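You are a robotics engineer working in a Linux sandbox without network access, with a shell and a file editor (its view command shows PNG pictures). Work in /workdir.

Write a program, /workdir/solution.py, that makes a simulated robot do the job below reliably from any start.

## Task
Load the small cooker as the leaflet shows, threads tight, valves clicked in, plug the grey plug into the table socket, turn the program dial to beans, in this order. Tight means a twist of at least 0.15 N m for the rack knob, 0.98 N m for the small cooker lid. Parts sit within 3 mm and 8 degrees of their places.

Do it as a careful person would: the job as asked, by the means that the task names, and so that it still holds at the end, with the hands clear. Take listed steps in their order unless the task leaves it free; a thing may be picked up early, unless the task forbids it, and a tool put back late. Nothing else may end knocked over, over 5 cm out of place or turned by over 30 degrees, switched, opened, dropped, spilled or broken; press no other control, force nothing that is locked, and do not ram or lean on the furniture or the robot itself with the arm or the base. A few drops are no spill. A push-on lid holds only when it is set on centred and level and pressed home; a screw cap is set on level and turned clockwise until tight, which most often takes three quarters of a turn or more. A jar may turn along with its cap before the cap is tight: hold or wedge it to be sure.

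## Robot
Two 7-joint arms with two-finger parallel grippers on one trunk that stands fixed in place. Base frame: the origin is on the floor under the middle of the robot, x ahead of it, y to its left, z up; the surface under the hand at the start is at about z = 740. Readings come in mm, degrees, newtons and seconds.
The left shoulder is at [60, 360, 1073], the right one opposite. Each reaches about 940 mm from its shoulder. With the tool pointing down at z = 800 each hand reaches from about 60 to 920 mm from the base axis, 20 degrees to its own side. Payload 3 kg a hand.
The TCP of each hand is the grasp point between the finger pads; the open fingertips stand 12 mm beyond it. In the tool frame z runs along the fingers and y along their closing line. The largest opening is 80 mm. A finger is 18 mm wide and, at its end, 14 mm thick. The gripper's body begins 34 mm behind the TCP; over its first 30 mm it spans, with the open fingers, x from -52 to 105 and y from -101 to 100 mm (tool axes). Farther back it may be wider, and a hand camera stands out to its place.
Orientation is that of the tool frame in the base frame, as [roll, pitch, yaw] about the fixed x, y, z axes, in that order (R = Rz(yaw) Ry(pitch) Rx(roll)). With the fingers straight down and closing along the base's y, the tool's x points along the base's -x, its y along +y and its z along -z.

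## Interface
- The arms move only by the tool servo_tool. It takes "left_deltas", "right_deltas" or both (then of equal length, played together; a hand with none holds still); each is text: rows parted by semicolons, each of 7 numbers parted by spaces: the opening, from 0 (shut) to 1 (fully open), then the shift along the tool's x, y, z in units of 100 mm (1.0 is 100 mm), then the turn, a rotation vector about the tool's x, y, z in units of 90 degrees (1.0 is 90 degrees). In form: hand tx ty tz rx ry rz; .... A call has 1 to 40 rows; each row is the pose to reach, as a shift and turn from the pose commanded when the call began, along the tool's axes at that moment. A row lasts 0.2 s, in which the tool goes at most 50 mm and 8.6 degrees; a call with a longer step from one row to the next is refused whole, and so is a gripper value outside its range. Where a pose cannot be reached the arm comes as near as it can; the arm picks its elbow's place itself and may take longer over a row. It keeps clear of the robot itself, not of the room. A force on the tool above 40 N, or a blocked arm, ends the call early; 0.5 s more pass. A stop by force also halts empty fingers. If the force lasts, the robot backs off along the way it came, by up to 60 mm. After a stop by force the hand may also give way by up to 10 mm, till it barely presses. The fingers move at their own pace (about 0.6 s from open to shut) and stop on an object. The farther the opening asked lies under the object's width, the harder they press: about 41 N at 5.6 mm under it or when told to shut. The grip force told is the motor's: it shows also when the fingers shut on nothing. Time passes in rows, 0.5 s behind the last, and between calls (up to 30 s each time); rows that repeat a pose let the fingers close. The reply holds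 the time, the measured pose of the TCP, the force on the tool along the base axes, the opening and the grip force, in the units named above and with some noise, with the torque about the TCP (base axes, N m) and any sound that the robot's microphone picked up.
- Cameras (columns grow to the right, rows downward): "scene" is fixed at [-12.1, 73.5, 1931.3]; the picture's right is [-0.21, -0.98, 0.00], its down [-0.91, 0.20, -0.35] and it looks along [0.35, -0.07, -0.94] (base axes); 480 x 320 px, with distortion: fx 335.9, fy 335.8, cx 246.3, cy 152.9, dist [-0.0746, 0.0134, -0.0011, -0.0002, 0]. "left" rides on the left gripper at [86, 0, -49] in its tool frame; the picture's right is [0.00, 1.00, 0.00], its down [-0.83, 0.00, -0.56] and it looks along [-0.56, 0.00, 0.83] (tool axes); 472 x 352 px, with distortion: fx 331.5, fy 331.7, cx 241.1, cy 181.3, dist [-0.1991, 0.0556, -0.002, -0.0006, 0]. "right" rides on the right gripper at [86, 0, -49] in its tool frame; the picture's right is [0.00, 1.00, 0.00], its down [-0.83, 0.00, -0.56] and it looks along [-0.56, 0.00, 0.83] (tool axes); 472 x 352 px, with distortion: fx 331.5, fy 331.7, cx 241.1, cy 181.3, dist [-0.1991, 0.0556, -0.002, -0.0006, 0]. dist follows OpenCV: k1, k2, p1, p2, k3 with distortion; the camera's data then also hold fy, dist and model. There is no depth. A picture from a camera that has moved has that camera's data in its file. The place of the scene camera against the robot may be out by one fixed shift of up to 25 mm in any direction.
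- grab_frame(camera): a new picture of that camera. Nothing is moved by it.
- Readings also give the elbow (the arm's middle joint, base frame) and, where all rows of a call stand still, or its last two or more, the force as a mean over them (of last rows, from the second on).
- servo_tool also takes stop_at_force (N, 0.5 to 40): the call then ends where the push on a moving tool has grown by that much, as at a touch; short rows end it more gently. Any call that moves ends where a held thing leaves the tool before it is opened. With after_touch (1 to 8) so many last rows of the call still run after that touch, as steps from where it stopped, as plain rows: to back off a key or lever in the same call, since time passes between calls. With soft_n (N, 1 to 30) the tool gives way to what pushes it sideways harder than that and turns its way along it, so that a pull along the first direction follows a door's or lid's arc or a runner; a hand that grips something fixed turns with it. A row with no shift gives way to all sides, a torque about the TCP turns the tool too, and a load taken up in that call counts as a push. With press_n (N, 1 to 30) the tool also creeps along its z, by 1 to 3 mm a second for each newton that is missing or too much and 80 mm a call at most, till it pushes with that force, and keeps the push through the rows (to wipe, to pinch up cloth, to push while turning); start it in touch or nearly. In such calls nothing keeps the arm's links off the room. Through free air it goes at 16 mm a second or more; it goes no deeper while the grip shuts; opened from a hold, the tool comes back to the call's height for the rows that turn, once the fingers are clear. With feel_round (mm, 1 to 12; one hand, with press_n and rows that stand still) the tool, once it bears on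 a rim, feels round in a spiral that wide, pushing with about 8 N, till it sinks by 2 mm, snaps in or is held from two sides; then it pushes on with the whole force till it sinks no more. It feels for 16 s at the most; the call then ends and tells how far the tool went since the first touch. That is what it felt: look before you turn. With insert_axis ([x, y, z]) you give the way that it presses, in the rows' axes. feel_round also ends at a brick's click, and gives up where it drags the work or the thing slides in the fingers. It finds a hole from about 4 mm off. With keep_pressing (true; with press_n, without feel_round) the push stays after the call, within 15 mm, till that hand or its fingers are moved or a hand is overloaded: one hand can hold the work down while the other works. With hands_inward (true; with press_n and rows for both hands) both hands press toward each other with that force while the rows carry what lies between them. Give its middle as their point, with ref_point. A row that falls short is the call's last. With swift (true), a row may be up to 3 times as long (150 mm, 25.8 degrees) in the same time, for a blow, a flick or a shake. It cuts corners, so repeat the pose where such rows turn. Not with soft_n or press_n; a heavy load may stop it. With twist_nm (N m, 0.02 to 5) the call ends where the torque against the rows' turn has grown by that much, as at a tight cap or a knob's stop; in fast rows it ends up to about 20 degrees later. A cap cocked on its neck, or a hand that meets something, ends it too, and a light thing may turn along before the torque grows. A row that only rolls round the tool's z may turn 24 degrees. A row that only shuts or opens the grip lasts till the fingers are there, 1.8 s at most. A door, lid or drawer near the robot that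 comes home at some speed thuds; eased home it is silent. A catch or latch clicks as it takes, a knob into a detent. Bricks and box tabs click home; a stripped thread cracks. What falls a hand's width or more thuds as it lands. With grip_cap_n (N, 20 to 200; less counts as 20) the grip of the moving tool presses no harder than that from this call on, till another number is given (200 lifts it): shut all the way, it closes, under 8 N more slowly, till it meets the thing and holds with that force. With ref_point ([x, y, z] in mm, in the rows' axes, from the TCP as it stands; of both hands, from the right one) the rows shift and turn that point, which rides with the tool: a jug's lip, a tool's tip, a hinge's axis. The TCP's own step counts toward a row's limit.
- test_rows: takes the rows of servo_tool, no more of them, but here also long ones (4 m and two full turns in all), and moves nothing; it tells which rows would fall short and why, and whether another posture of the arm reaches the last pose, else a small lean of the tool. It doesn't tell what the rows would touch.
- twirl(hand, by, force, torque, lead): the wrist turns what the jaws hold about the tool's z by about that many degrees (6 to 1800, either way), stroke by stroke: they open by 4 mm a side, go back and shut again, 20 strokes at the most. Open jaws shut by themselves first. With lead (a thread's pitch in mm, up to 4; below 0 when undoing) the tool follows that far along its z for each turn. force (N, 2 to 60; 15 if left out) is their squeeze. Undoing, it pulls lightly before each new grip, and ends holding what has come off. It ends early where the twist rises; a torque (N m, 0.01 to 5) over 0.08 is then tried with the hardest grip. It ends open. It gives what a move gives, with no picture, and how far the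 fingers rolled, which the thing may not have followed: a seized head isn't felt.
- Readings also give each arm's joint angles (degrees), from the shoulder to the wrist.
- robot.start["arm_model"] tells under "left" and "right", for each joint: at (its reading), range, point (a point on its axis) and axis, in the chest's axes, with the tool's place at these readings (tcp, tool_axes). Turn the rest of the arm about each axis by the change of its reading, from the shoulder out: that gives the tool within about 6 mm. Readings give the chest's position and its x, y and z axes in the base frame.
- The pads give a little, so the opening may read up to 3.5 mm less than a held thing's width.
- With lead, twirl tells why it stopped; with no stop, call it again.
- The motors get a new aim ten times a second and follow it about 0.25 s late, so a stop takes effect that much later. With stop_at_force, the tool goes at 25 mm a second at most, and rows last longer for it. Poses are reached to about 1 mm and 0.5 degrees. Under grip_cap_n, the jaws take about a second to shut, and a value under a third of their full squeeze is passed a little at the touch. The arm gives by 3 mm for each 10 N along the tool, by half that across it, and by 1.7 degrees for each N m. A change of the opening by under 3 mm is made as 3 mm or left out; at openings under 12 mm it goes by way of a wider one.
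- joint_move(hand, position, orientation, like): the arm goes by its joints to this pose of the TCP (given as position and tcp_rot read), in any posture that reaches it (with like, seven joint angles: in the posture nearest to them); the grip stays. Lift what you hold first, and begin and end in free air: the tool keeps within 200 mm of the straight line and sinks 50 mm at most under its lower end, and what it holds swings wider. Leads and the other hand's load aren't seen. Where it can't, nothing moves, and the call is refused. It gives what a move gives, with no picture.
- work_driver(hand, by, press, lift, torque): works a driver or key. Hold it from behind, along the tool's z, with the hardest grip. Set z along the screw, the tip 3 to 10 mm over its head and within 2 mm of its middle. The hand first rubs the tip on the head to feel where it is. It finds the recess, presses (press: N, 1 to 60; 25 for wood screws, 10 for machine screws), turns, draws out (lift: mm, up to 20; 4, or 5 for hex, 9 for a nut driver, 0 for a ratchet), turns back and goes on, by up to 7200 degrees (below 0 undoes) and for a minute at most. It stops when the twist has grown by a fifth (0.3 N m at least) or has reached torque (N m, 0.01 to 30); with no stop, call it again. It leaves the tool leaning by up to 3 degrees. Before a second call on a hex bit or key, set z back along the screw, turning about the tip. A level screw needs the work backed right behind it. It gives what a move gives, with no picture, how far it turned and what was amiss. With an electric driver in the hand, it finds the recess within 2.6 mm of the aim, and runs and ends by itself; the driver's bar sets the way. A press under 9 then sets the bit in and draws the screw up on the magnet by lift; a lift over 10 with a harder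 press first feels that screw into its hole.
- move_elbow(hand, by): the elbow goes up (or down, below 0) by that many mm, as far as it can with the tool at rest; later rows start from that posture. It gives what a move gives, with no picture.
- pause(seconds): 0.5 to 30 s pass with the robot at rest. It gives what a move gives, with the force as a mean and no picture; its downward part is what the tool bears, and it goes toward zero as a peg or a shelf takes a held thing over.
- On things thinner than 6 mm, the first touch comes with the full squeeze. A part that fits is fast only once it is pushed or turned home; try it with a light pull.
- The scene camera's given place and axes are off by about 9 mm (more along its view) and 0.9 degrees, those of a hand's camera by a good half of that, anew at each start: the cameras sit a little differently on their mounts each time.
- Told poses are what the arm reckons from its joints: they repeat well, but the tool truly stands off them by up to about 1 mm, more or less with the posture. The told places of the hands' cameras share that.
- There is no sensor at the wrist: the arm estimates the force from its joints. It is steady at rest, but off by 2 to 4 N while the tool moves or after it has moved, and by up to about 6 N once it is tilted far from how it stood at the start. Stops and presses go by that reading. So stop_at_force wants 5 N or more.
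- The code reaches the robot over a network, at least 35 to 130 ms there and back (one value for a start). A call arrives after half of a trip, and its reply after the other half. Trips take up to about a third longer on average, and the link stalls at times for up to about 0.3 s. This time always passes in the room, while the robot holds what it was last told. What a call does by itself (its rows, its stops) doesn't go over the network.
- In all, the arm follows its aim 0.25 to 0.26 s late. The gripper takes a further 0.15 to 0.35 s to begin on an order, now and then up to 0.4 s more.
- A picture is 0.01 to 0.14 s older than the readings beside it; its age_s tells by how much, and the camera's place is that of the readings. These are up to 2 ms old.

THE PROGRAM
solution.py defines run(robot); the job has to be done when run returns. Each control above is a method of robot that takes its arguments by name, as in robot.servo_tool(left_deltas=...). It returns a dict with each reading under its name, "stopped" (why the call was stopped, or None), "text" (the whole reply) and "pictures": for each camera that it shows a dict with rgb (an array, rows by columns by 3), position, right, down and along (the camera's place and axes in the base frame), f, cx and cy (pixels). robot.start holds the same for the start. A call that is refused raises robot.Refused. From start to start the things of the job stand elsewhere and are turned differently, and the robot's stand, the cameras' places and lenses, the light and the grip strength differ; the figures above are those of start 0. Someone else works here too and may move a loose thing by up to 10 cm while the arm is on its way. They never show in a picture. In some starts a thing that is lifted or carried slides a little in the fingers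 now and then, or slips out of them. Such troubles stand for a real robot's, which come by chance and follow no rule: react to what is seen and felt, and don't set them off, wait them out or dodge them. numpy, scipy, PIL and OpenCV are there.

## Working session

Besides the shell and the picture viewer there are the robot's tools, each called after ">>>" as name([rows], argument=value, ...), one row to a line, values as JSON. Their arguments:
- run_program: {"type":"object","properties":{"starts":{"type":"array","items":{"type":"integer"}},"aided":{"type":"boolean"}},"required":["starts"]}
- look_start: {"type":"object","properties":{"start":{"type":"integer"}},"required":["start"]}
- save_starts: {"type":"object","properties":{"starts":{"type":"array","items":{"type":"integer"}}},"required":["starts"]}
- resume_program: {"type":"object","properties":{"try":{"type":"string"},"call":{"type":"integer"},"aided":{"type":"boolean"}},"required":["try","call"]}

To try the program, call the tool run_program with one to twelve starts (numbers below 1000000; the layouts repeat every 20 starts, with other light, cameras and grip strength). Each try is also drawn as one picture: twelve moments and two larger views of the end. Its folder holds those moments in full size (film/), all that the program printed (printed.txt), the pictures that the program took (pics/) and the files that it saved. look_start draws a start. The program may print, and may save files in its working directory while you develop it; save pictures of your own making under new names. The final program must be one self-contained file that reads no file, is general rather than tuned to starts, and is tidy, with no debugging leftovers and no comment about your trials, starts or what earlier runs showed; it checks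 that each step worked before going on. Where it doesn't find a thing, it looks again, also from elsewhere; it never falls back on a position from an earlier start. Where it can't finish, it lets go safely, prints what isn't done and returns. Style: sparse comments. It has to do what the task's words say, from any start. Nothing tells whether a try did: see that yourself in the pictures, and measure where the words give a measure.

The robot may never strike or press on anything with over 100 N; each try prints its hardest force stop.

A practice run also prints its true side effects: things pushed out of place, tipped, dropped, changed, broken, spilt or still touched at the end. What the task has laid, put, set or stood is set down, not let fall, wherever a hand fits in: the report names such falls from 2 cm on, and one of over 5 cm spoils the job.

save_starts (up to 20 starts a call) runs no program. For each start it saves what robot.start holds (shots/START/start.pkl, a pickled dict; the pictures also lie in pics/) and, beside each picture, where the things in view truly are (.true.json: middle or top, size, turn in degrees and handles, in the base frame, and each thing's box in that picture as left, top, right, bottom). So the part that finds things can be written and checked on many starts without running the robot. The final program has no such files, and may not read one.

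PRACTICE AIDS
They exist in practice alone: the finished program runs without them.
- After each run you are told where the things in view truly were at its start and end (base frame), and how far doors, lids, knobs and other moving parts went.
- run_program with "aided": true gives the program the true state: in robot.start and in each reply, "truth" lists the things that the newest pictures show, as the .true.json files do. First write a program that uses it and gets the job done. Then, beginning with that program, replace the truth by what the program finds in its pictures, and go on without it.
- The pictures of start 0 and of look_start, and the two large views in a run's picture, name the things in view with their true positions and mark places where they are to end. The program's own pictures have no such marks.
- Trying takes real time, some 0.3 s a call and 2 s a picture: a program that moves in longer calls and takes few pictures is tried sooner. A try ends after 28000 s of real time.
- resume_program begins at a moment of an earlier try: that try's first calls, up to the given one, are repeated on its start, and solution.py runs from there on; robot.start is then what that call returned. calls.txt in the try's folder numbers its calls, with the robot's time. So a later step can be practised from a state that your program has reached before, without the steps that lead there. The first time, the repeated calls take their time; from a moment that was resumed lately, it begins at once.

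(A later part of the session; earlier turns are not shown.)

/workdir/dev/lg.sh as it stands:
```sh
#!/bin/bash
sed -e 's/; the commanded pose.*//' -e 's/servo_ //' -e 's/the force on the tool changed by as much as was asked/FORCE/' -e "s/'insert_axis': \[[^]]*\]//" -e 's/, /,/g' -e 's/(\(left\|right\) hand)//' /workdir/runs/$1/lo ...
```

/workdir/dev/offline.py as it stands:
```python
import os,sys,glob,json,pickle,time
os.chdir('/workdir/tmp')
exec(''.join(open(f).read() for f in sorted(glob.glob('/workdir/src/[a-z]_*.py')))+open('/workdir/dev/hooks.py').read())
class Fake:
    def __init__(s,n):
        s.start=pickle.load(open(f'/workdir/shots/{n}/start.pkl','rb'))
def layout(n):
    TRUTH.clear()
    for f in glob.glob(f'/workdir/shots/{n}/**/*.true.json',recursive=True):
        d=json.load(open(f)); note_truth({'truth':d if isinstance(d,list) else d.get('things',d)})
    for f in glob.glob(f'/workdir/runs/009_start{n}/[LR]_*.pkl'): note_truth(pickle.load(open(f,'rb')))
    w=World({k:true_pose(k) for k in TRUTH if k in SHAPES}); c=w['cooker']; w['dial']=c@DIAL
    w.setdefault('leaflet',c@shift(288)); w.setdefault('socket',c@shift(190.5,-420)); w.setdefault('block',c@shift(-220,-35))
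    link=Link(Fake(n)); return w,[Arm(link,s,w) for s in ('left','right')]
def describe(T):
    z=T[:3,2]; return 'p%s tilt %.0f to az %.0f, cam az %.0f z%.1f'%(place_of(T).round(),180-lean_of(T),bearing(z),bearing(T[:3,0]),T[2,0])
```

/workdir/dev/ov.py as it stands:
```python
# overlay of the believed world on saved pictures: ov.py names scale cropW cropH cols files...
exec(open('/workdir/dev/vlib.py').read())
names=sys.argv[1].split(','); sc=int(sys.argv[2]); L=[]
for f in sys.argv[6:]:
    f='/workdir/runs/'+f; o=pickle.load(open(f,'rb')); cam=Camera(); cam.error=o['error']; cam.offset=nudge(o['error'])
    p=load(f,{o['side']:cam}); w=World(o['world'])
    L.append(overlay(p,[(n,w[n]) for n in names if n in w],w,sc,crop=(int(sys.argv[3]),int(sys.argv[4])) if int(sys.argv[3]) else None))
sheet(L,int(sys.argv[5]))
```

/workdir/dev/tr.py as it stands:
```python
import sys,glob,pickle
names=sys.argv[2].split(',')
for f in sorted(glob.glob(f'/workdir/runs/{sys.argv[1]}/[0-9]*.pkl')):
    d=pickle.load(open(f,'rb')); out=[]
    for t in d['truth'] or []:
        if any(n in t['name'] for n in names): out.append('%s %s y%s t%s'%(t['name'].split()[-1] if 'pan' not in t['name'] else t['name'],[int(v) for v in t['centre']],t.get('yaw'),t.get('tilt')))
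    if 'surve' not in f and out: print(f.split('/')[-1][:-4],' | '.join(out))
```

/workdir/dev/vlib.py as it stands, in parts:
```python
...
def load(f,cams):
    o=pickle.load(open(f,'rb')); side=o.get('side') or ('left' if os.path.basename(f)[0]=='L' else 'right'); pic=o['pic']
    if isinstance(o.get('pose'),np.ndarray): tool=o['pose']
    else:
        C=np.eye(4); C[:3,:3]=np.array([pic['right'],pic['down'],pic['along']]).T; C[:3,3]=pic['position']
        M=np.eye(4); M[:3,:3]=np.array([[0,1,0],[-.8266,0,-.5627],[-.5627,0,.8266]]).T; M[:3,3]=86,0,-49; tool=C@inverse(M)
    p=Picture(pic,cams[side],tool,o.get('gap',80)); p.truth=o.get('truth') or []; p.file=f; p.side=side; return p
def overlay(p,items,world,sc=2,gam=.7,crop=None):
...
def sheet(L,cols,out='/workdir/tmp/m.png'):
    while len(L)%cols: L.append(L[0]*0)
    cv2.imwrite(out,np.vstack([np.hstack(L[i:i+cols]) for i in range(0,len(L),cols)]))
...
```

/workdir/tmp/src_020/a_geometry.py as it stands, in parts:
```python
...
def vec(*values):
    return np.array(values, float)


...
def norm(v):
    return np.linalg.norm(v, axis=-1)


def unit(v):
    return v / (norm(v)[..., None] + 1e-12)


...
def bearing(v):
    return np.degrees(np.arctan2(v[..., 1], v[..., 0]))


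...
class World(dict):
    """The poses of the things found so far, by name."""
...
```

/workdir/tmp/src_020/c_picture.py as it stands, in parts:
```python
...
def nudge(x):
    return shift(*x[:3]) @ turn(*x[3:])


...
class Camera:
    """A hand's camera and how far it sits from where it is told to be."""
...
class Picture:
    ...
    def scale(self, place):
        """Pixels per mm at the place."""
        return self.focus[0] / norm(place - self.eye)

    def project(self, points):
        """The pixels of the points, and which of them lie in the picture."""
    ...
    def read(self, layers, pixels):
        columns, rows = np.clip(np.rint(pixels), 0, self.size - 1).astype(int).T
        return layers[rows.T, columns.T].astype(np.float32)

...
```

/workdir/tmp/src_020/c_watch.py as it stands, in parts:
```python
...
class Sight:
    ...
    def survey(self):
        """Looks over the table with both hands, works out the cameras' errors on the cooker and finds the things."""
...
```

```bash
cd /workdir && python dev/ov.py "steam valve" 4 110 90 4 020_start67/270_steam.pkl 020_start67/291_steam.pkl 020_start67/294_steam.pkl 020_start67/300_steam.pkl 020_start67/307_steam.pkl 020_start67/310_steam.pkl 020_start67/338_steam.pkl 020_start67/346_steam.pkl; cat dev/vlib.py
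```

```text
exec(open('/workdir/dev/offline.py').read())
np.set_printoptions(precision=2, suppress=True, linewidth=200)
def truth_world(truth, prior=None):
    TRUTH.clear(); note_truth({'truth':truth}); w=World()
    for k in TRUTH:
        if k in MODELS and k!='leaflet':
            w[k]=true_pose(k)
    return w
def load(f,cams):
    o=pickle.load(open(f,'rb')); side=o.get('side') or ('left' if os.path.basename(f)[0]=='L' else 'right'); pic=o['pic']
    if isinstance(o.get('pose'),np.ndarray): tool=o['pose']
    else:
        C=np.eye(4); C[:3,:3]=np.array([pic['right'],pic['down'],pic['along']]).T; C[:3,3]=pic['position']
        M=np.eye(4); M[:3,:3]=np.array([[0,1,0],[-.8266,0,-.5627],[-.5627,0,.8266]]).T; M[:3,3]=86,0,-49; tool=C@inverse(M)
    p=Picture(pic,cams[side],tool,o.get('gap',80)); p.truth=o.get('truth') or []; p.file=f; p.side=side; return p
def overlay(p,items,world,sc=2,gam=.7,crop=None):
    im=cv2.resize((255*(p.rgb[...,::-1]/255.)**gam).astype(np.uint8),None,fx=sc,fy=sc,interpolation=cv2.INTER_CUBIC); us=[]
    for name,T in items:
        e,s,_=p.features(name,T,world); m=MODELS[name]
        for u in p.project(carry(T,m.points[e]))[0]:
            cv2.circle(im,tuple(np.round((u+.5)*sc-.5).astype(int).tolist()),1,(255,0,255),-1); us.append((u+.5)*sc)
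    if crop:
        us=np.array(us) if us else np.zeros((1,2)); im=cv2.getRectSubPix(im,crop,tuple(np.round((us.min(0)+us.max(0))/2).tolist()))
    im=np.ascontiguousarray(im[::-1,::-1]); cv2.putText(im,'/'.join(getattr(p,'file','').split('/')[-2:])[:-4],(3,12),0,.4,(0,255,255),1); return im
def sheet(L,cols,out='/workdir/tmp/m.png'):
    while len(L)%cols: L.append(L[0]*0)
    cv2.imwrite(out,np.vstack([np.hstack(L[i:i+cols]) for i in range(0,len(L),cols)]))
FLAT=(3,3,0,0,0,3)

def dataset(d):
    cams={'left':Camera(),'right':Camera()}; S=[]; shared={}; last=World()
    files=sorted(glob.glob(d+'/[LR]_*.pkl')+glob.glob(d+'/*_look.pkl')+glob.glob(d+'/*_over.pkl')*('009' not in d))
    for f in files:
        p=load(f,cams); w=truth_world(p.truth)
        for k in list(w):
            t=TRUTH[k]
            if (k in('float valve','spoon') and 5<t['tilt']<85) or (k not in ('float valve','spoon','plug','dial','socket') and t.get('tilt',0)>2): del w[k]
            elif k=='float valve' and t['tilt']>60 and t['foot_top_z']!=[740,754]: del w[k]
        last.update(w); last['leaflet']=last['cooker']@shift(288) if 'cooker' in last else np.eye(4); p.world=World(last); p.items=[]
        for k,T in w.items():
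            if k=='dial' and 'cooker' not in w: continue
            key=(k,)+tuple(T.round(1).ravel())
            up=T[2,3]>760 and k!='dial'
            u=shared.setdefault(key,Unknown(k,T,(1,1,.5*up,0,0,2) if k!='dial' else (1,1,1,1,0,0)))
            if p.features(k,T,p.world)[2]>.3: p.items.append(u); S.append((p,u))
    return cams,S
_features=Picture.features
Picture.features=lambda s,name,T,world:_features(s,name,T,getattr(s,'world',world))

def survey_set(d):
    cams={'left':Camera(),'right':Camera()}
    P=[load(f,cams) for f in sorted(glob.glob(d+'/*_[LR][oic][01].pkl'))]; w=World()
    for p in P: w.update(truth_world(p.truth))
    w['leaflet']=w['cooker']@shift(288); w['dial']=w['cooker']@DIAL@turn(x=-120)
    return cams,P,w
SURVEYS=[d for d in sorted(glob.glob('/workdir/runs/01[23]_start*')) if len(glob.glob(d+'/*_L*.pkl'))>5]
def calibrated(d):
    cams,P,w=survey_set(d)
    for dd,errs,ww in pickle.load(open('/workdir/tmp/survey_fits.pkl','rb')):
        if dd==d:
            for k in cams: cams[k].error=errs[k].copy(); cams[k].offset=nudge(errs[k])
            return cams,P,World(ww)
def err(name,T,R):
    if T is None: return np.array([999,0])
    m=MODELS[name].middle; sym={'rack':120,'block':90,'drip cup':180}.get(name,360); a=bearing((T@inverse(R))[:3,0])
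    if name in('pot','bean pan','rice pan','knob','steam valve'): a=0; m=m*vec(0,0,1)
    if name in('rack','block','drip cup'): m=m*vec(0,0,1)
    return np.array([norm(carry(T,m)-carry(R,m)),(a+sym/2)%sym-sym/2])Traceback (most recent call last):
  File "/workdir/dev/ov.py", line 7, in <module>
    L.append(overlay(p,[(n,w[n]) for n in names if n in w],w,sc,crop=(int(sys.argv[3]),int(sys.argv[4])) if int(sys.argv[3]) else None))
             ~~~~~~~^^^^^^^^^^^^^^^^^^^^^^^^^^^^^^^^^^^^^^^^^^^^^^^^^^^^^^^^^^^^^^^^^^^^^^^^^^^^^^^^^^^^^^^^^^^^^^^^^^^^^^^^^^^^^^^^^^^
  File "<string>", line 17, in overlay
AttributeError: 'Picture' object has no attribute 'rgb'
```

```bash
cd /workdir && sed -i 's/p.file=f; p.side=side; return p/p.file=f; p.side=side; p.rgb=pic["rgb"]; return p/' dev/vlib.py && ls runs/020_start67/*surve* && cat > dev/t30.py <<'E'
exec(open('/workdir/dev/vlib.py').read())
d='/workdir/runs/'+sys.argv[1]; w,outline=pickle.load(open(d+'/survey.pkl','rb')); w=World(w)
o=pickle.load(open(sorted(glob.glob(d+'/*_pot.pkl'))[0],'rb'))
cams={'left':Camera(),'right':Camera()}; L=[]
for f in sorted(glob.glob(d+'/*surve.pkl')):
    p=load(f,cams); L.append(overlay(p,[('leaflet',w['leaflet'])],w,1))
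sheet(L,4)
E
python dev/t30.py 020_start67
```

```text
runs/020_start67/005_surve.pkl
runs/020_start67/008_surve.pkl
runs/020_start67/011_surve.pkl
runs/020_start67/014_surve.pkl
runs/020_start67/019_surve.pkl
runs/020_start67/022_surve.pkl
runs/020_start67/025_surve.pkl
runs/020_start67/028_surve.pkl
runs/020_start67/031_surve.pkl
runs/020_start67/034_surve.pkl
runs/020_start67/037_surve.pkl
runs/020_start67/043_surve.pkl
runs/020_start67/047_surve.pkl
runs/020_start67/050_surve.pkl
runs/020_start67/survey.pkl
```

View /workdir/tmp/m.png

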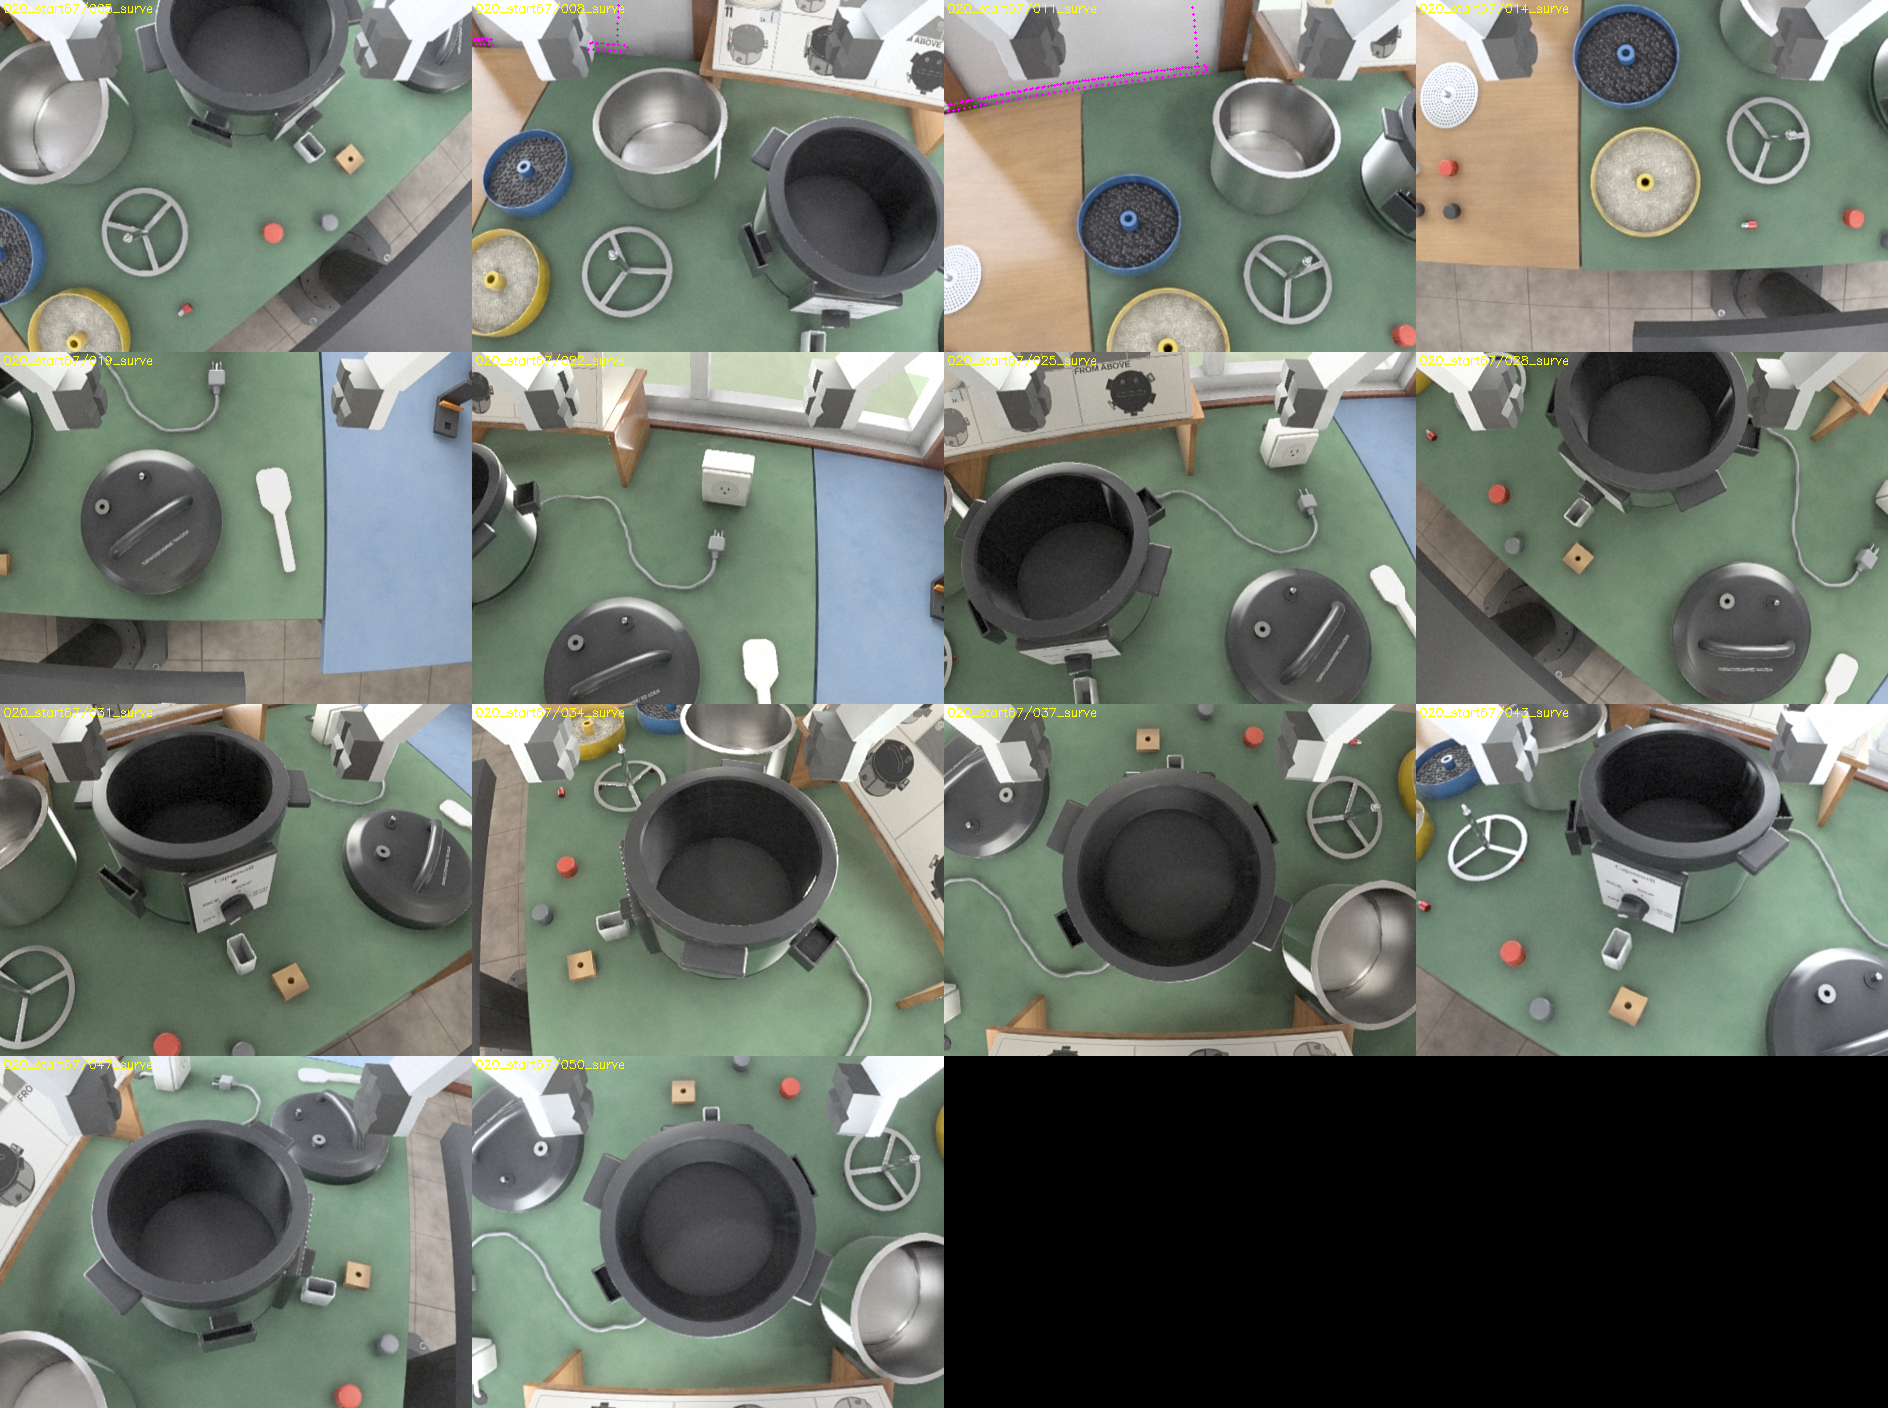

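```bash
cd /workdir && cat > dev/crop.py <<'E'
# crop.py truthname half scale cols files... : crops round the true centre
exec(open('/workdir/dev/vlib.py').read())
name=sys.argv[1]; half=float(sys.argv[2]); L=[]; size=int(sys.argv[3])
for f in sys.argv[5:]:
    f='/workdir/runs/'+f; o=pickle.load(open(f,'rb')); cam=Camera(); cam.error=o['error']; cam.offset=nudge(o['error'])
    p=load(f,{o['side']:cam}); t=[t for t in p.truth if name in t['name']]
    if not t: continue
    c=vec(*t[0]['centre']); u=p.project(c)[0]; r=int(half*p.scale(c))
    im=cv2.getRectSubPix(np.ascontiguousarray(p.rgb[...,::-1]),(2*r,2*r),tuple(u.tolist()))
    im=cv2.resize((255*(im/255.)**.7).astype(np.uint8),(size,size),interpolation=cv2.INTER_CUBIC)[::-1,::-1].copy()
    v=unit(p.eye-c); cv2.putText(im,'%s az%.0f el%.0f d%.0f y%s t%s'%(f.split('/')[-1][:3],bearing(v),np.degrees(np.arcsin(v[2])),norm(p.eye-c),t[0].get('yaw'),t[0].get('tilt')),(3,12),0,.4,(0,255,255),1); L.append(im)
sheet(L,int(sys.argv[4]))
E
cd runs; python ../dev/crop.py "steam valve" 30 280 5 $(ls 020_start67/*steam.pkl)
```

```text
(no output)
```

View /workdir/tmp/m.png

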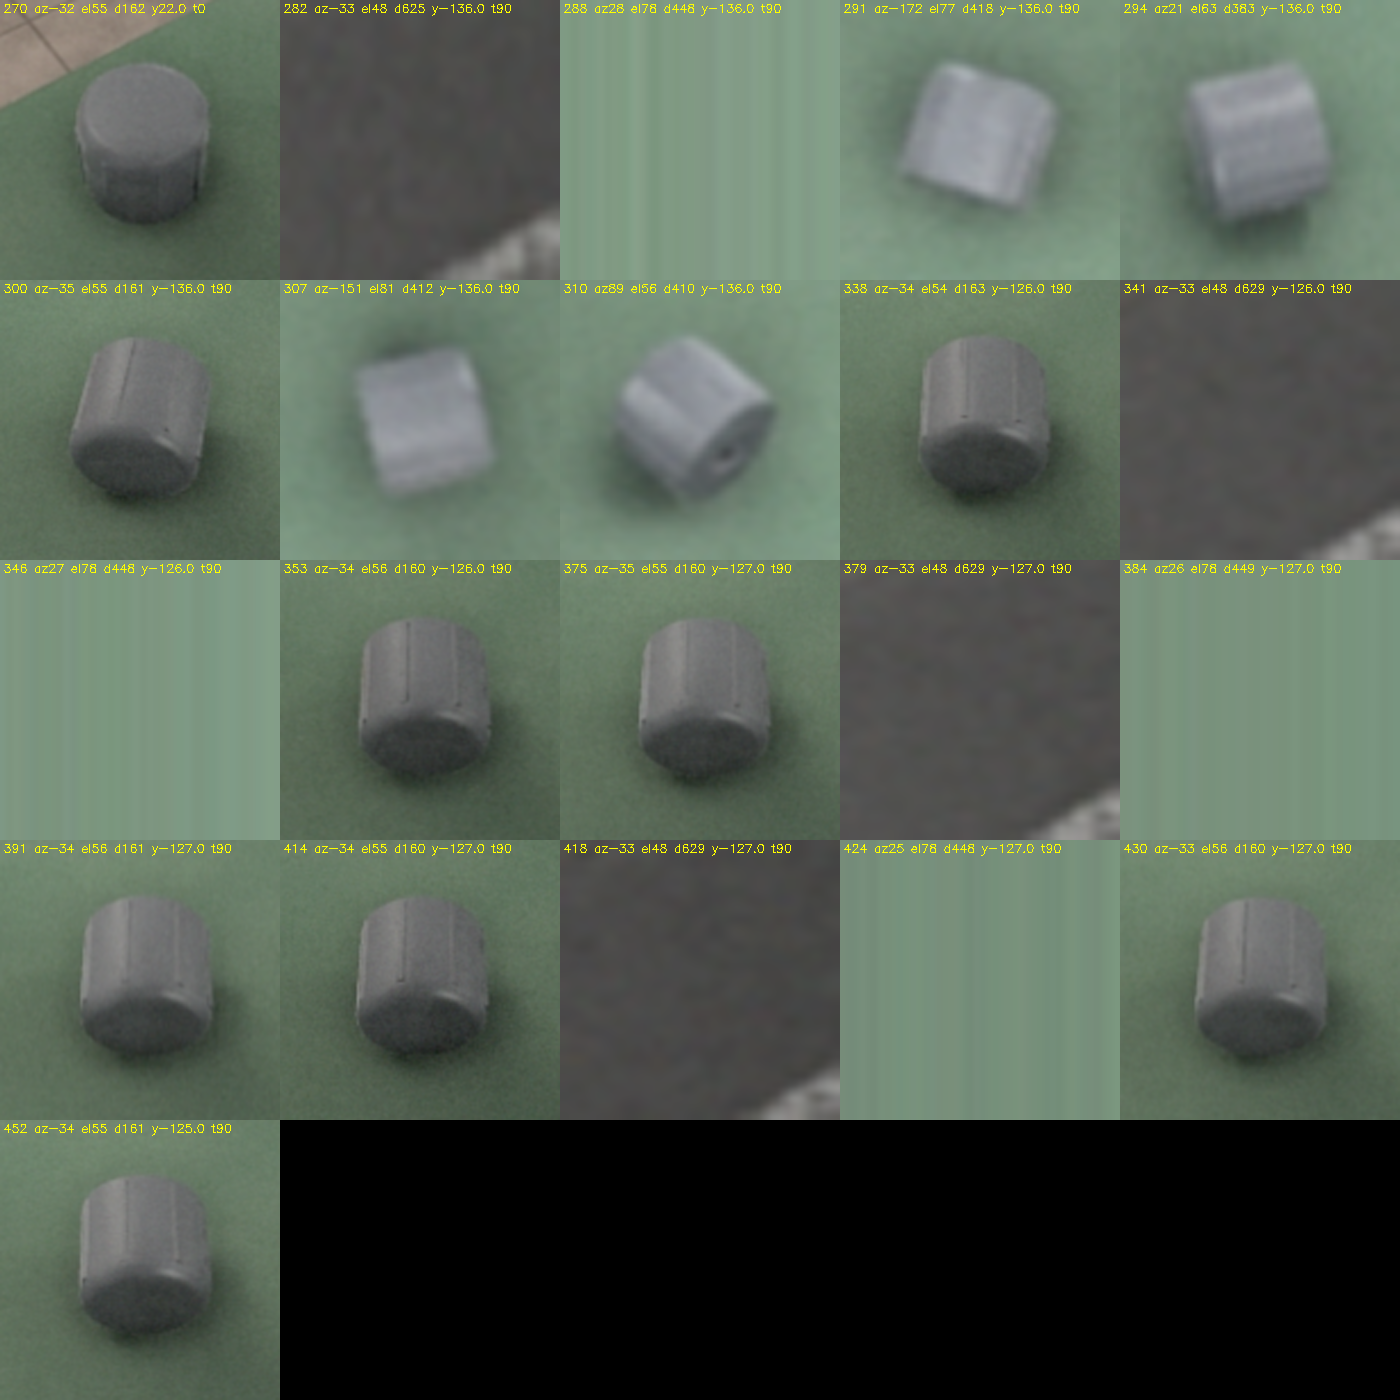

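```bash
cd /workdir && dev/lg.sh 020_start72 250 | awk '/STEP drip/,/STEP plug/' | head -75; python dev/tr.py 020_start72 "cup,spoon" | tail -22
```

```text
STEP drip cup real 1141 cpu 92
PLAN drip cup right 16.8 [473.5 -62.7 781.5] [702.1 -92.5 895.5] 40
#313 t725 l  p[399.8,600.1,1149.3] r[179.7,-0.1,-145.0] F[0.9,-0.4,1.1] M[0.25,0.13,-0.05] gap 0.0 q[-23,-26,-11,133,-5,73,4] stops so far: 1,the hardest at 40 N
#315 t733 r  p[430.1,-50.5,835.0] r[-179.9,-40.0,-16.1] F[1.5,-0.3,-1.1] M[-0.27,-0.18,0.07] gap 57.8 q[32,16,14,141,-90,38,-38] stops so far: 1,the hardest at 40 N
   look 316_drip r
   REFIT drip cup True rate 0.71 share 1.00 moved [-0.4  1.2  0. ] at [473.  -61.5 740. ] err [0.  0.5 0. ] yaw 75.3/-105 tilt 0.0/0
#317 t734 r  p[453.8,-56.5,805.9] r[180.0,-40.0,-14.6] F[0.4,-0.2,0.6] M[-0.16,-0.03,0.2] gap 57.8 q[30,22,12,137,-97,36,-35] stops so far: 1,the hardest at 40 N
#318 t737 r {'stop_at_force': 9} p[472.8,-61.8,781.5] r[180.0,-40.0,-14.6] F[1.4,0.3,-0.9] M[-0.04,-0.14,0.11] gap 57.8 q[30,27,10,134,-101,36,-33] stops so far: 1,the hardest at 40 N
#319 t739 r {'grip_cap_n': 25} p[472.9,-61.7,781.6] r[180.0,-40.0,-14.6] F[1.4,0.2,-0.7] M[-0.03,-0.13,0.11] gap 39.7 q[30,27,10,134,-101,36,-33] stops so far: 1,the hardest at 40 N
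#320 t741 r  p[472.8,-61.5,841.6] r[-179.9,-40.0,-14.6] F[1.5,0.7,0.2] M[-0.21,-0.05,0.06] gap 39.7 q[28,17,11,138,-92,34,-43] stops so far: 1,the hardest at 40 N
#322 t744 r  p[472.3,-60.7,1190.4] r[180.0,-40.0,-14.6] F[1.8,-0.3,-0.1] M[0.04,-0.08,0.08] gap 39.7 q[35,-21,9,132,-39,53,-102] stops so far: 1,the hardest at 40 N
#323 t749 joint_ r  p[519.6,-92.5,1189.6] r[180.0,-40.0,118.1] F[-1.5,-0.1,0.4] M[-0.04,-0.31,-0.27] gap 39.7 q[21,-3,-4,109,39,85,71] stops so far: 1,the hardest at 40 N
#325 t752 r  p[702.7,-92.7,948.5] r[-180.0,-39.9,118.2] F[-1.0,0.7,0.6] M[-0.14,-0.14,-0.1] gap 39.7 q[18,40,-6,80,44,77,58] stops so far: 1,the hardest at 40 N
#326 t753 r  p[702.2,-93.1,923.9] r[-180.0,-40.0,117.6] F[-0.8,-0.1,1.8] M[-0.2,-0.33,-0.09] gap 39.7 q[18,42,-6,81,44,75,56] stops so far: 1,the hardest at 40 N
#327 t754 r {'stop_at_force': 6} p[702.0,-92.9,916.5] r[-180.0,-40.0,117.6] F[-0.5,-0.5,1.2] M[-0.05,-0.37,0.01] gap 39.7 q[17,42,-6,81,44,74,56] stops so far: 1,the hardest at 40 N | stopped in row 4 : FORCE
#328 t771 r {'press_n': 10,'feel_round': 4} p[703.0,-90.3,915.2] r[-179.4,-39.8,117.6] F[-8.6,-5.8,11.5] M[-0.5,-0.17,-0.23] gap 39.7 q[17,43,-5,80,43,75,57] the right tool went since the first touch: [1.0,2.8,-1.4] | stops so far: 1,the hardest at 4
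#329 t772 r {'stop_at_force': 6} p[703.0,-89.9,914.9] r[-179.3,-39.7,117.6] F[-3.8,-2.1,2.8] M[-0.29,-0.27,-0.13] gap 39.7 q[17,43,-5,80,43,75,57] stops so far: 1,the hardest at 40 N | stopped in row 3 : FORCE
#330 t777 r {'press_n': 10,'feel_round': 4} p[699.8,-91.1,915.2] r[178.2,-39.9,119.5] F[0.4,1.1,0.8] M[-0.29,-0.12,-0.07] gap 39.7 q[17,42,-4,83,44,73,54] the right tool went since the first touch: [-3.1,-1.3,0.4] | stops so far: 1,the hardest at 40 
#331 t778 r {'stop_at_force': 6} p[699.9,-91.2,915.2] r[178.3,-39.9,119.4] F[-0.8,0.0,2.1] M[-0.34,-0.19,-0.13] gap 39.7 q[17,42,-4,82,44,73,54] stops so far: 1,the hardest at 40 N | stopped in row 2 : FORCE
#332 t795 r {'press_n': 10,'feel_round': 4} p[701.4,-85.0,913.3] r[-177.7,-39.0,116.4] F[-16.3,-10.1,11.2] M[-0.42,0.12,-0.02] gap 39.8 q[17,44,-4,79,42,75,59] the right tool went since the first touch: [1.3,6.1,-1.7] | stops so far: 1,the hardest at
#333 t796 r  p[702.0,-84.8,915.6] r[-177.5,-39.1,116.2] F[-7.6,-8.9,-3.5] M[-0.28,0.11,-0.15] gap 39.7 q[17,44,-4,79,42,75,59] stops so far: 1,the hardest at 40 N
FAILURE the drip cup does not go in
#334 t797 r  p[702.0,-84.8,915.9] r[-177.5,-39.1,116.2] F[-7.6,-8.9,-3.0] M[-0.28,0.1,-0.14] gap 39.7 q[17,44,-4,79,42,75,59] stops so far: 1,the hardest at 40 N
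#336 t801 r  p[517.4,-83.8,1191.3] r[-178.9,-39.2,116.9] F[-1.4,-0.3,0.0] M[-0.17,-0.2,-0.19] gap 39.7 q[20,-3,-2,108,38,85,73] stops so far: 1,the hardest at 40 N
#337 t802 r  p[520.2,-84.7,1189.3] r[-177.5,-39.2,116.0] F[-1.5,-1.0,-0.1] M[-0.23,-0.13,-0.18] gap 39.7 q[20,-2,-2,108,38,86,74] stops so far: 1,the hardest at 40 N
#338 t807 joint_ r  p[473.1,-61.0,1190.5] r[179.6,-39.9,-14.7] F[2.5,0.0,-0.5] M[-0.11,-0.1,0.2] gap 39.7 q[30,-21,13,131,-37,52,-103] stops so far: 1,the hardest at 40 N
#340 t809 r  p[474.0,-60.9,840.8] r[-179.4,-40.0,-14.6] F[1.1,0.0,-0.5] M[-0.17,-0.18,0.1] gap 39.7 q[24,18,16,137,-94,35,-42] stops so far: 1,the hardest at 40 N
#341 t810 r  p[472.8,-61.0,842.2] r[179.7,-40.0,-14.5] F[1.3,0.1,-0.5] M[-0.19,-0.09,0.07] gap 39.7 q[24,17,16,138,-92,36,-43] stops so far: 1,the hardest at 40 N
#342 t815 r {'stop_at_force': 7} p[472.5,-61.5,782.4] r[179.6,-40.0,-14.5] F[2.3,0.0,2.6] M[-0.01,-0.13,0.24] gap 39.7 q[25,27,15,134,-101,38,-34] stops so far: 1,the hardest at 40 N | stopped in row 20 : FORCE
#343 t816 r  p[472.6,-61.5,783.3] r[179.7,-40.0,-14.5] F[1.5,0.0,1.3] M[0.02,-0.09,0.18] gap 39.7 q[25,27,15,134,-101,38,-34] stops so far: 1,the hardest at 40 N
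#344 t817 r  p[472.6,-61.5,783.3] r[179.7,-40.0,-14.5] F[1.4,-0.1,1.5] M[0.02,-0.09,0.18] gap 53.8 q[25,27,15,134,-101,38,-34] stops so far: 1,the hardest at 40 N
#345 t818 r  p[429.3,-50.4,837.3] r[179.7,-40.0,-14.5] F[1.8,0.6,0.6] M[-0.13,-0.04,-0.03] gap 53.8 q[27,16,18,141,-91,38,-39] stops so far: 1,the hardest at 40 N
   look 346_drip r
   REFIT drip cup True rate 0.72 share 1.00 moved [-7.9  3.9  0. ] at [465.1 -57.8 740. ] err [0.1 0.2 0. ] yaw -104.1/-105 tilt 0.0/0
#348 t822 r  p[695.7,-52.4,1140.4] r[179.9,-14.1,-37.0] F[0.9,-0.7,-0.6] M[-0.06,-0.09,-0.01] gap 79.7 q[19,25,14,77,-19,75,-108] stops so far: 1,the hardest at 40 N
   look 349_drip r
#351 t828 r  p[399.4,-599.1,1149.2] r[179.8,-0.2,144.9] F[0.2,0.2,-1.1] M[-0.03,-0.13,0.05] gap 79.7 q[-20,-26,-13,133,-6,73,5] stops so far: 1,the hardest at 40 N
#353 t832 l  p[553.9,125.6,1129.3] r[179.8,-4.0,143.3] F[2.9,1.0,1.5] M[0.07,0.28,-0.05] gap 80.0 q[8,0,17,109,-1,75,-11] stops so far: 1,the hardest at 40 N
   look 354_drip l
   REFIT cooker True rate 0.68 share 0.53 moved [0.3 0.4 0. ] at [639.7  26.1 740. ] err [-0.3  0.1  0. ] yaw -0.0/0 tilt 0.0/0
PLAN drip cup right 11.2 [465.1 -57.8 781.5] [702.4 -92.2 895.5] 40
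#356 t837 l  p[400.8,600.7,1149.3] r[-179.9,-0.2,-145.0] F[1.4,1.5,2.3] M[-0.11,0.3,-0.07] gap 80.0 q[-21,-26,-12,133,-5,73,5] stops so far: 1,the hardest at 40 N
#358 t845 r  p[421.5,-47.1,833.8] r[-180.0,-40.0,-13.9] F[1.6,-0.6,-0.7] M[-0.12,-0.12,0.09] gap 57.7 q[25,16,21,142,-92,39,-38] stops so far: 1,the hardest at 40 N
   look 359_drip r
   REFIT drip cup True rate 0.72 share 1.00 moved [-0.1  0.   0. ] at [465.  -57.7 740. ] err [0.  0.3 0. ] yaw -104.4/-105 tilt 0.0/0
#360 t846 r  p[445.0,-53.2,806.6] r[-180.0,-40.0,-14.5] F[1.1,0.3,0.6] M[-0.2,-0.09,0.19] gap 57.7 q[24,22,19,138,-97,39,-35] stops so far: 1,the hardest at 40 N
#361 t849 r {'stop_at_force': 9} p[465.3,-58.0,782.0] r[-180.0,-40.0,-14.5] F[1.1,0.7,0.0] M[-0.18,0.02,0.09] gap 57.7 q[24,27,17,134,-102,39,-34] stops so far: 1,the hardest at 40 N
#362 t851 r {'grip_cap_n': 25} p[465.2,-58.0,782.0] r[-180.0,-40.0,-14.5] F[1.0,0.6,-0.1] M[-0.18,0.0,0.09] gap 39.7 q[24,27,17,134,-102,39,-34] stops so far: 1,the hardest at 40 N
#363 t853 r  p[464.8,-58.2,841.5] r[-180.0,-40.0,-14.5] F[1.6,-0.1,-0.6] M[-0.14,-0.11,0.18] gap 39.7 q[22,17,19,138,-93,37,-42] stops so far: 1,the hardest at 40 N
#365 t856 r  p[464.2,-57.7,1190.2] r[179.9,-40.0,-14.4] F[1.5,-0.8,-0.5] M[-0.18,-0.09,0.29] gap 39.7 q[28,-22,16,132,-36,52,-104] stops so far: 1,the hardest at 40 N
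#366 t861 joint_ r  p[519.7,-91.9,1190.5] r[-179.7,-39.9,117.8] F[-1.2,-0.4,-0.4] M[-0.13,-0.13,-0.27] gap 39.7 q[18,-3,-1,109,39,85,71] stops so far: 1,the hardest at 40 N
#368 t864 r  p[703.0,-91.8,948.3] r[179.8,-39.9,118.3] F[-1.2,0.3,0.2] M[-0.23,-0.1,-0.09] gap 39.7 q[17,40,-5,80,43,77,58] stops so far: 1,the hardest at 40 N
#369 t865 r  p[701.8,-91.3,924.4] r[179.6,-40.3,118.0] F[-0.1,-0.9,0.2] M[-0.14,-0.04,-0.14] gap 39.7 q[17,42,-5,81,44,75,56] stops so far: 1,the hardest at 40 N
#370 t868 r {'stop_at_force': 6} p[702.6,-91.6,897.2] r[179.6,-40.3,118.0] F[-1.2,-1.1,0.4] M[-0.25,-0.23,-0.31] gap 39.7 q[16,44,-4,81,44,73,55] stops so far: 1,the hardest at 40 N | stopped in row 12 : FORCE
#371 t869 r  p[702.6,-91.5,897.2] r[179.6,-40.3,118.0] F[-1.3,-1.2,0.0] M[-0.23,-0.22,-0.31] gap 53.8 q[16,44,-4,81,44,73,55] stops so far: 1,the hardest at 40 N
#372 t871 r  p[723.3,-132.3,951.0] r[179.6,-40.3,118.0] F[-0.9,0.0,-0.3] M[-0.28,-0.07,-0.18] gap 53.8 q[13,43,-5,76,42,80,56] stops so far: 1,the hardest at 40 N
   look 373_drip r
   REFIT drip cup True rate 0.69 share 1.00 moved [0.2 0.9 0.5] at [702.6 -91.3 854.5] err [-0.4 -0.3 -0.5] yaw 27.6/28 tilt 0.0/0
STEP spoon real 1341 cpu 98
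PLAN spoon right 3.5 [ 471.4 -482.   754.2] [ 513.  -300.   754.2] 0
#375 t876 r  p[471.4,-481.6,875.7] r[-179.7,-0.1,174.2] F[0.7,-1.1,0.0] M[0.03,0.04,0.01] gap 35.8 q[6,2,-22,151,1,27,-11] stops so far: 1,the hardest at 40 N
#376 t877 r  p[471.8,-481.7,873.8] r[179.9,0.0,174.2] F[0.7,-0.1,1.3] M[-0.17,-0.08,0.04] gap 35.8 q[6,2,-22,151,2,27,-12] stops so far: 1,the hardest at 40 N
   look 377_spoon r
   REFIT spoon True rate 0.90 share 0.94 moved [0.1 0.3 0. ] at [ 563.  -491.1  746.7] err [-0.6  0.6 -0.3] yaw 174.1/174 tilt 90.0/90
#378 t879 r  p[471.2,-482.0,786.6] r[179.9,0.0,174.2] F[1.2,-1.4,0.2] M[-0.03,0.03,-0.03] gap 35.8 q[1,18,-14,149,18,14,-24] stops so far: 1,the hardest at 40 N
#379 t882 r {'stop_at_force': 9} p[471.5,-481.7,754.1] r[179.9,0.0,174.2] F[-0.1,-0.5,0.4] M[-0.08,-0.16,-0.09] gap 35.8 q[-4,24,-8,147,22,10,-27] stops so far: 1,the hardest at 40 N
#380 t883 r {'grip_cap_n': 200} p[471.4,-481.7,754.0] r[179.9,0.0,174.2] F[-0.1,-0.5,0.3] M[-0.08,-0.16,-0.09] gap 17.2 q[-4,24,-8,147,22,10,-27] stops so far: 1,the hardest at 40 N
#381 t885 r  p[471.2,-481.9,814.1] r[179.9,0.0,174.2] F[0.9,-1.1,-0.8] M[0.1,0.13,-0.08] gap 17.2 q[4,13,-17,150,13,18,-20] stops so far: 1,the hardest at 40 N
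#383 t888 r  p[513.9,-300.5,908.5] r[-179.6,0.1,179.9] F[0.0,-0.1,-0.3] M[-0.15,-0.1,0.1] gap 0.0 q[17,1,-10,145,-1,34,8] heard: thud | stops so far: 1,the hardest at 40 N | stopped in row 9 : the held thing left the tool
FAILURE the spoon slipped in the hand
#384 t889 r  p[513.7,-300.4,908.2] r[-179.7,0.2,179.9] F[-0.3,-0.9,0.5] M[-0.06,-0.21,0.17] gap 0.0 q[17,1,-10,145,0,34,8] stops so far: 1,the hardest at 40 N
#385 t890 r  p[513.7,-300.4,908.3] r[-179.7,0.2,179.9] F[-0.3,-0.9,0.4] M[-0.06,-0.21,0.18] gap 60.5 q[17,1,-10,145,0,34,8] stops so far: 1,the hardest at 40 N
#386 t892 r  p[513.5,-300.0,969.0] r[-179.7,0.2,179.9] F[0.0,-0.9,0.6] M[0.06,-0.1,0.05] gap 60.5 q[17,-7,-9,143,-2,44,9] stops so far: 1,the hardest at 40 N
#388 t895 r  p[675.2,-100.6,1130.7] r[179.8,-4.0,-87.1] F[0.5,-0.5,-0.4] M[-0.07,0.01,-0.06] gap 80.0 q[23,22,1,80,-4,80,-68] stops so far: 1,the hardest at 40 N
   look 389_spoon r
311_float cup [473, -62, 761] y-105.0 t0 | spoon [479, -483, 747] y-96.0 t90
316_drip cup [473, -62, 761] y-105.0 t0 | spoon [479, -483, 747] y-96.0 t90
346_drip cup [465, -58, 761] y-105.0 t0 | spoon [479, -483, 747] y-96.0 t90
349_drip cup [465, -58, 761] y-105.0 t0 | spoon [479, -483, 747] y-96.0 t90
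354_drip cup [465, -58, 761] y-105.0 t0 | spoon [479, -483, 747] y-96.0 t90
359_drip cup [465, -58, 761] y-105.0 t0 | spoon [479, -483, 747] y-96.0 t90
373_drip cup [703, -91, 876] y28.0 t0 | spoon [479, -483, 747] y-96.0 t90
377_spoon cup [703, -91, 876] y28.0 t0 | spoon [479, -483, 747] y-96.0 t90
389_spoon cup [703, -91, 876] y28.0 t0 | spoon [511, -350, 747] y-92.0 t90
394_spoon cup [703, -91, 876] y28.0 t0 | spoon [511, -350, 747] y-92.0 t90
399_spoon cup [703, -91, 876] y28.0 t0 | spoon [511, -350, 747] y-92.0 t90
402_spoon cup [703, -91, 876] y28.0 t0 | spoon [511, -350, 747] y-92.0 t90
408_spoon cup [703, -91, 876] y28.0 t0 | spoon [511, -350, 747] y-92.0 t90
428_spoon cup [703, -91, 876] y28.0 t0 | spoon [576, 146, 910] y28.0 t3
434_plug cup [703, -91, 876] y28.0 t0 | spoon [576, 146, 910] y28.0 t3
437_plug cup [703, -91, 876] y28.0 t0 | spoon [576, 146, 910] y28.0 t3
440_plug cup [703, -91, 876] y28.0 t0 | spoon [576, 146, 910] y28.0 t3
453_plug cup [703, -91, 876] y28.0 t0 | spoon [576, 146, 910] y28.0 t3
457_dial cup [703, -91, 876] y28.0 t0 | spoon [576, 146, 910] y28.0 t3
465_dial cup [703, -91, 876] y28.0 t0 | spoon [576, 146, 910] y28.0 t3
473_dial cup [703, -91, 876] y28.0 t0 | spoon [576, 146, 910] y28.0 t3
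481_dial cup [703, -91, 876] y28.0 t0 | spoon [575, 146, 910] y28.0 t3
```

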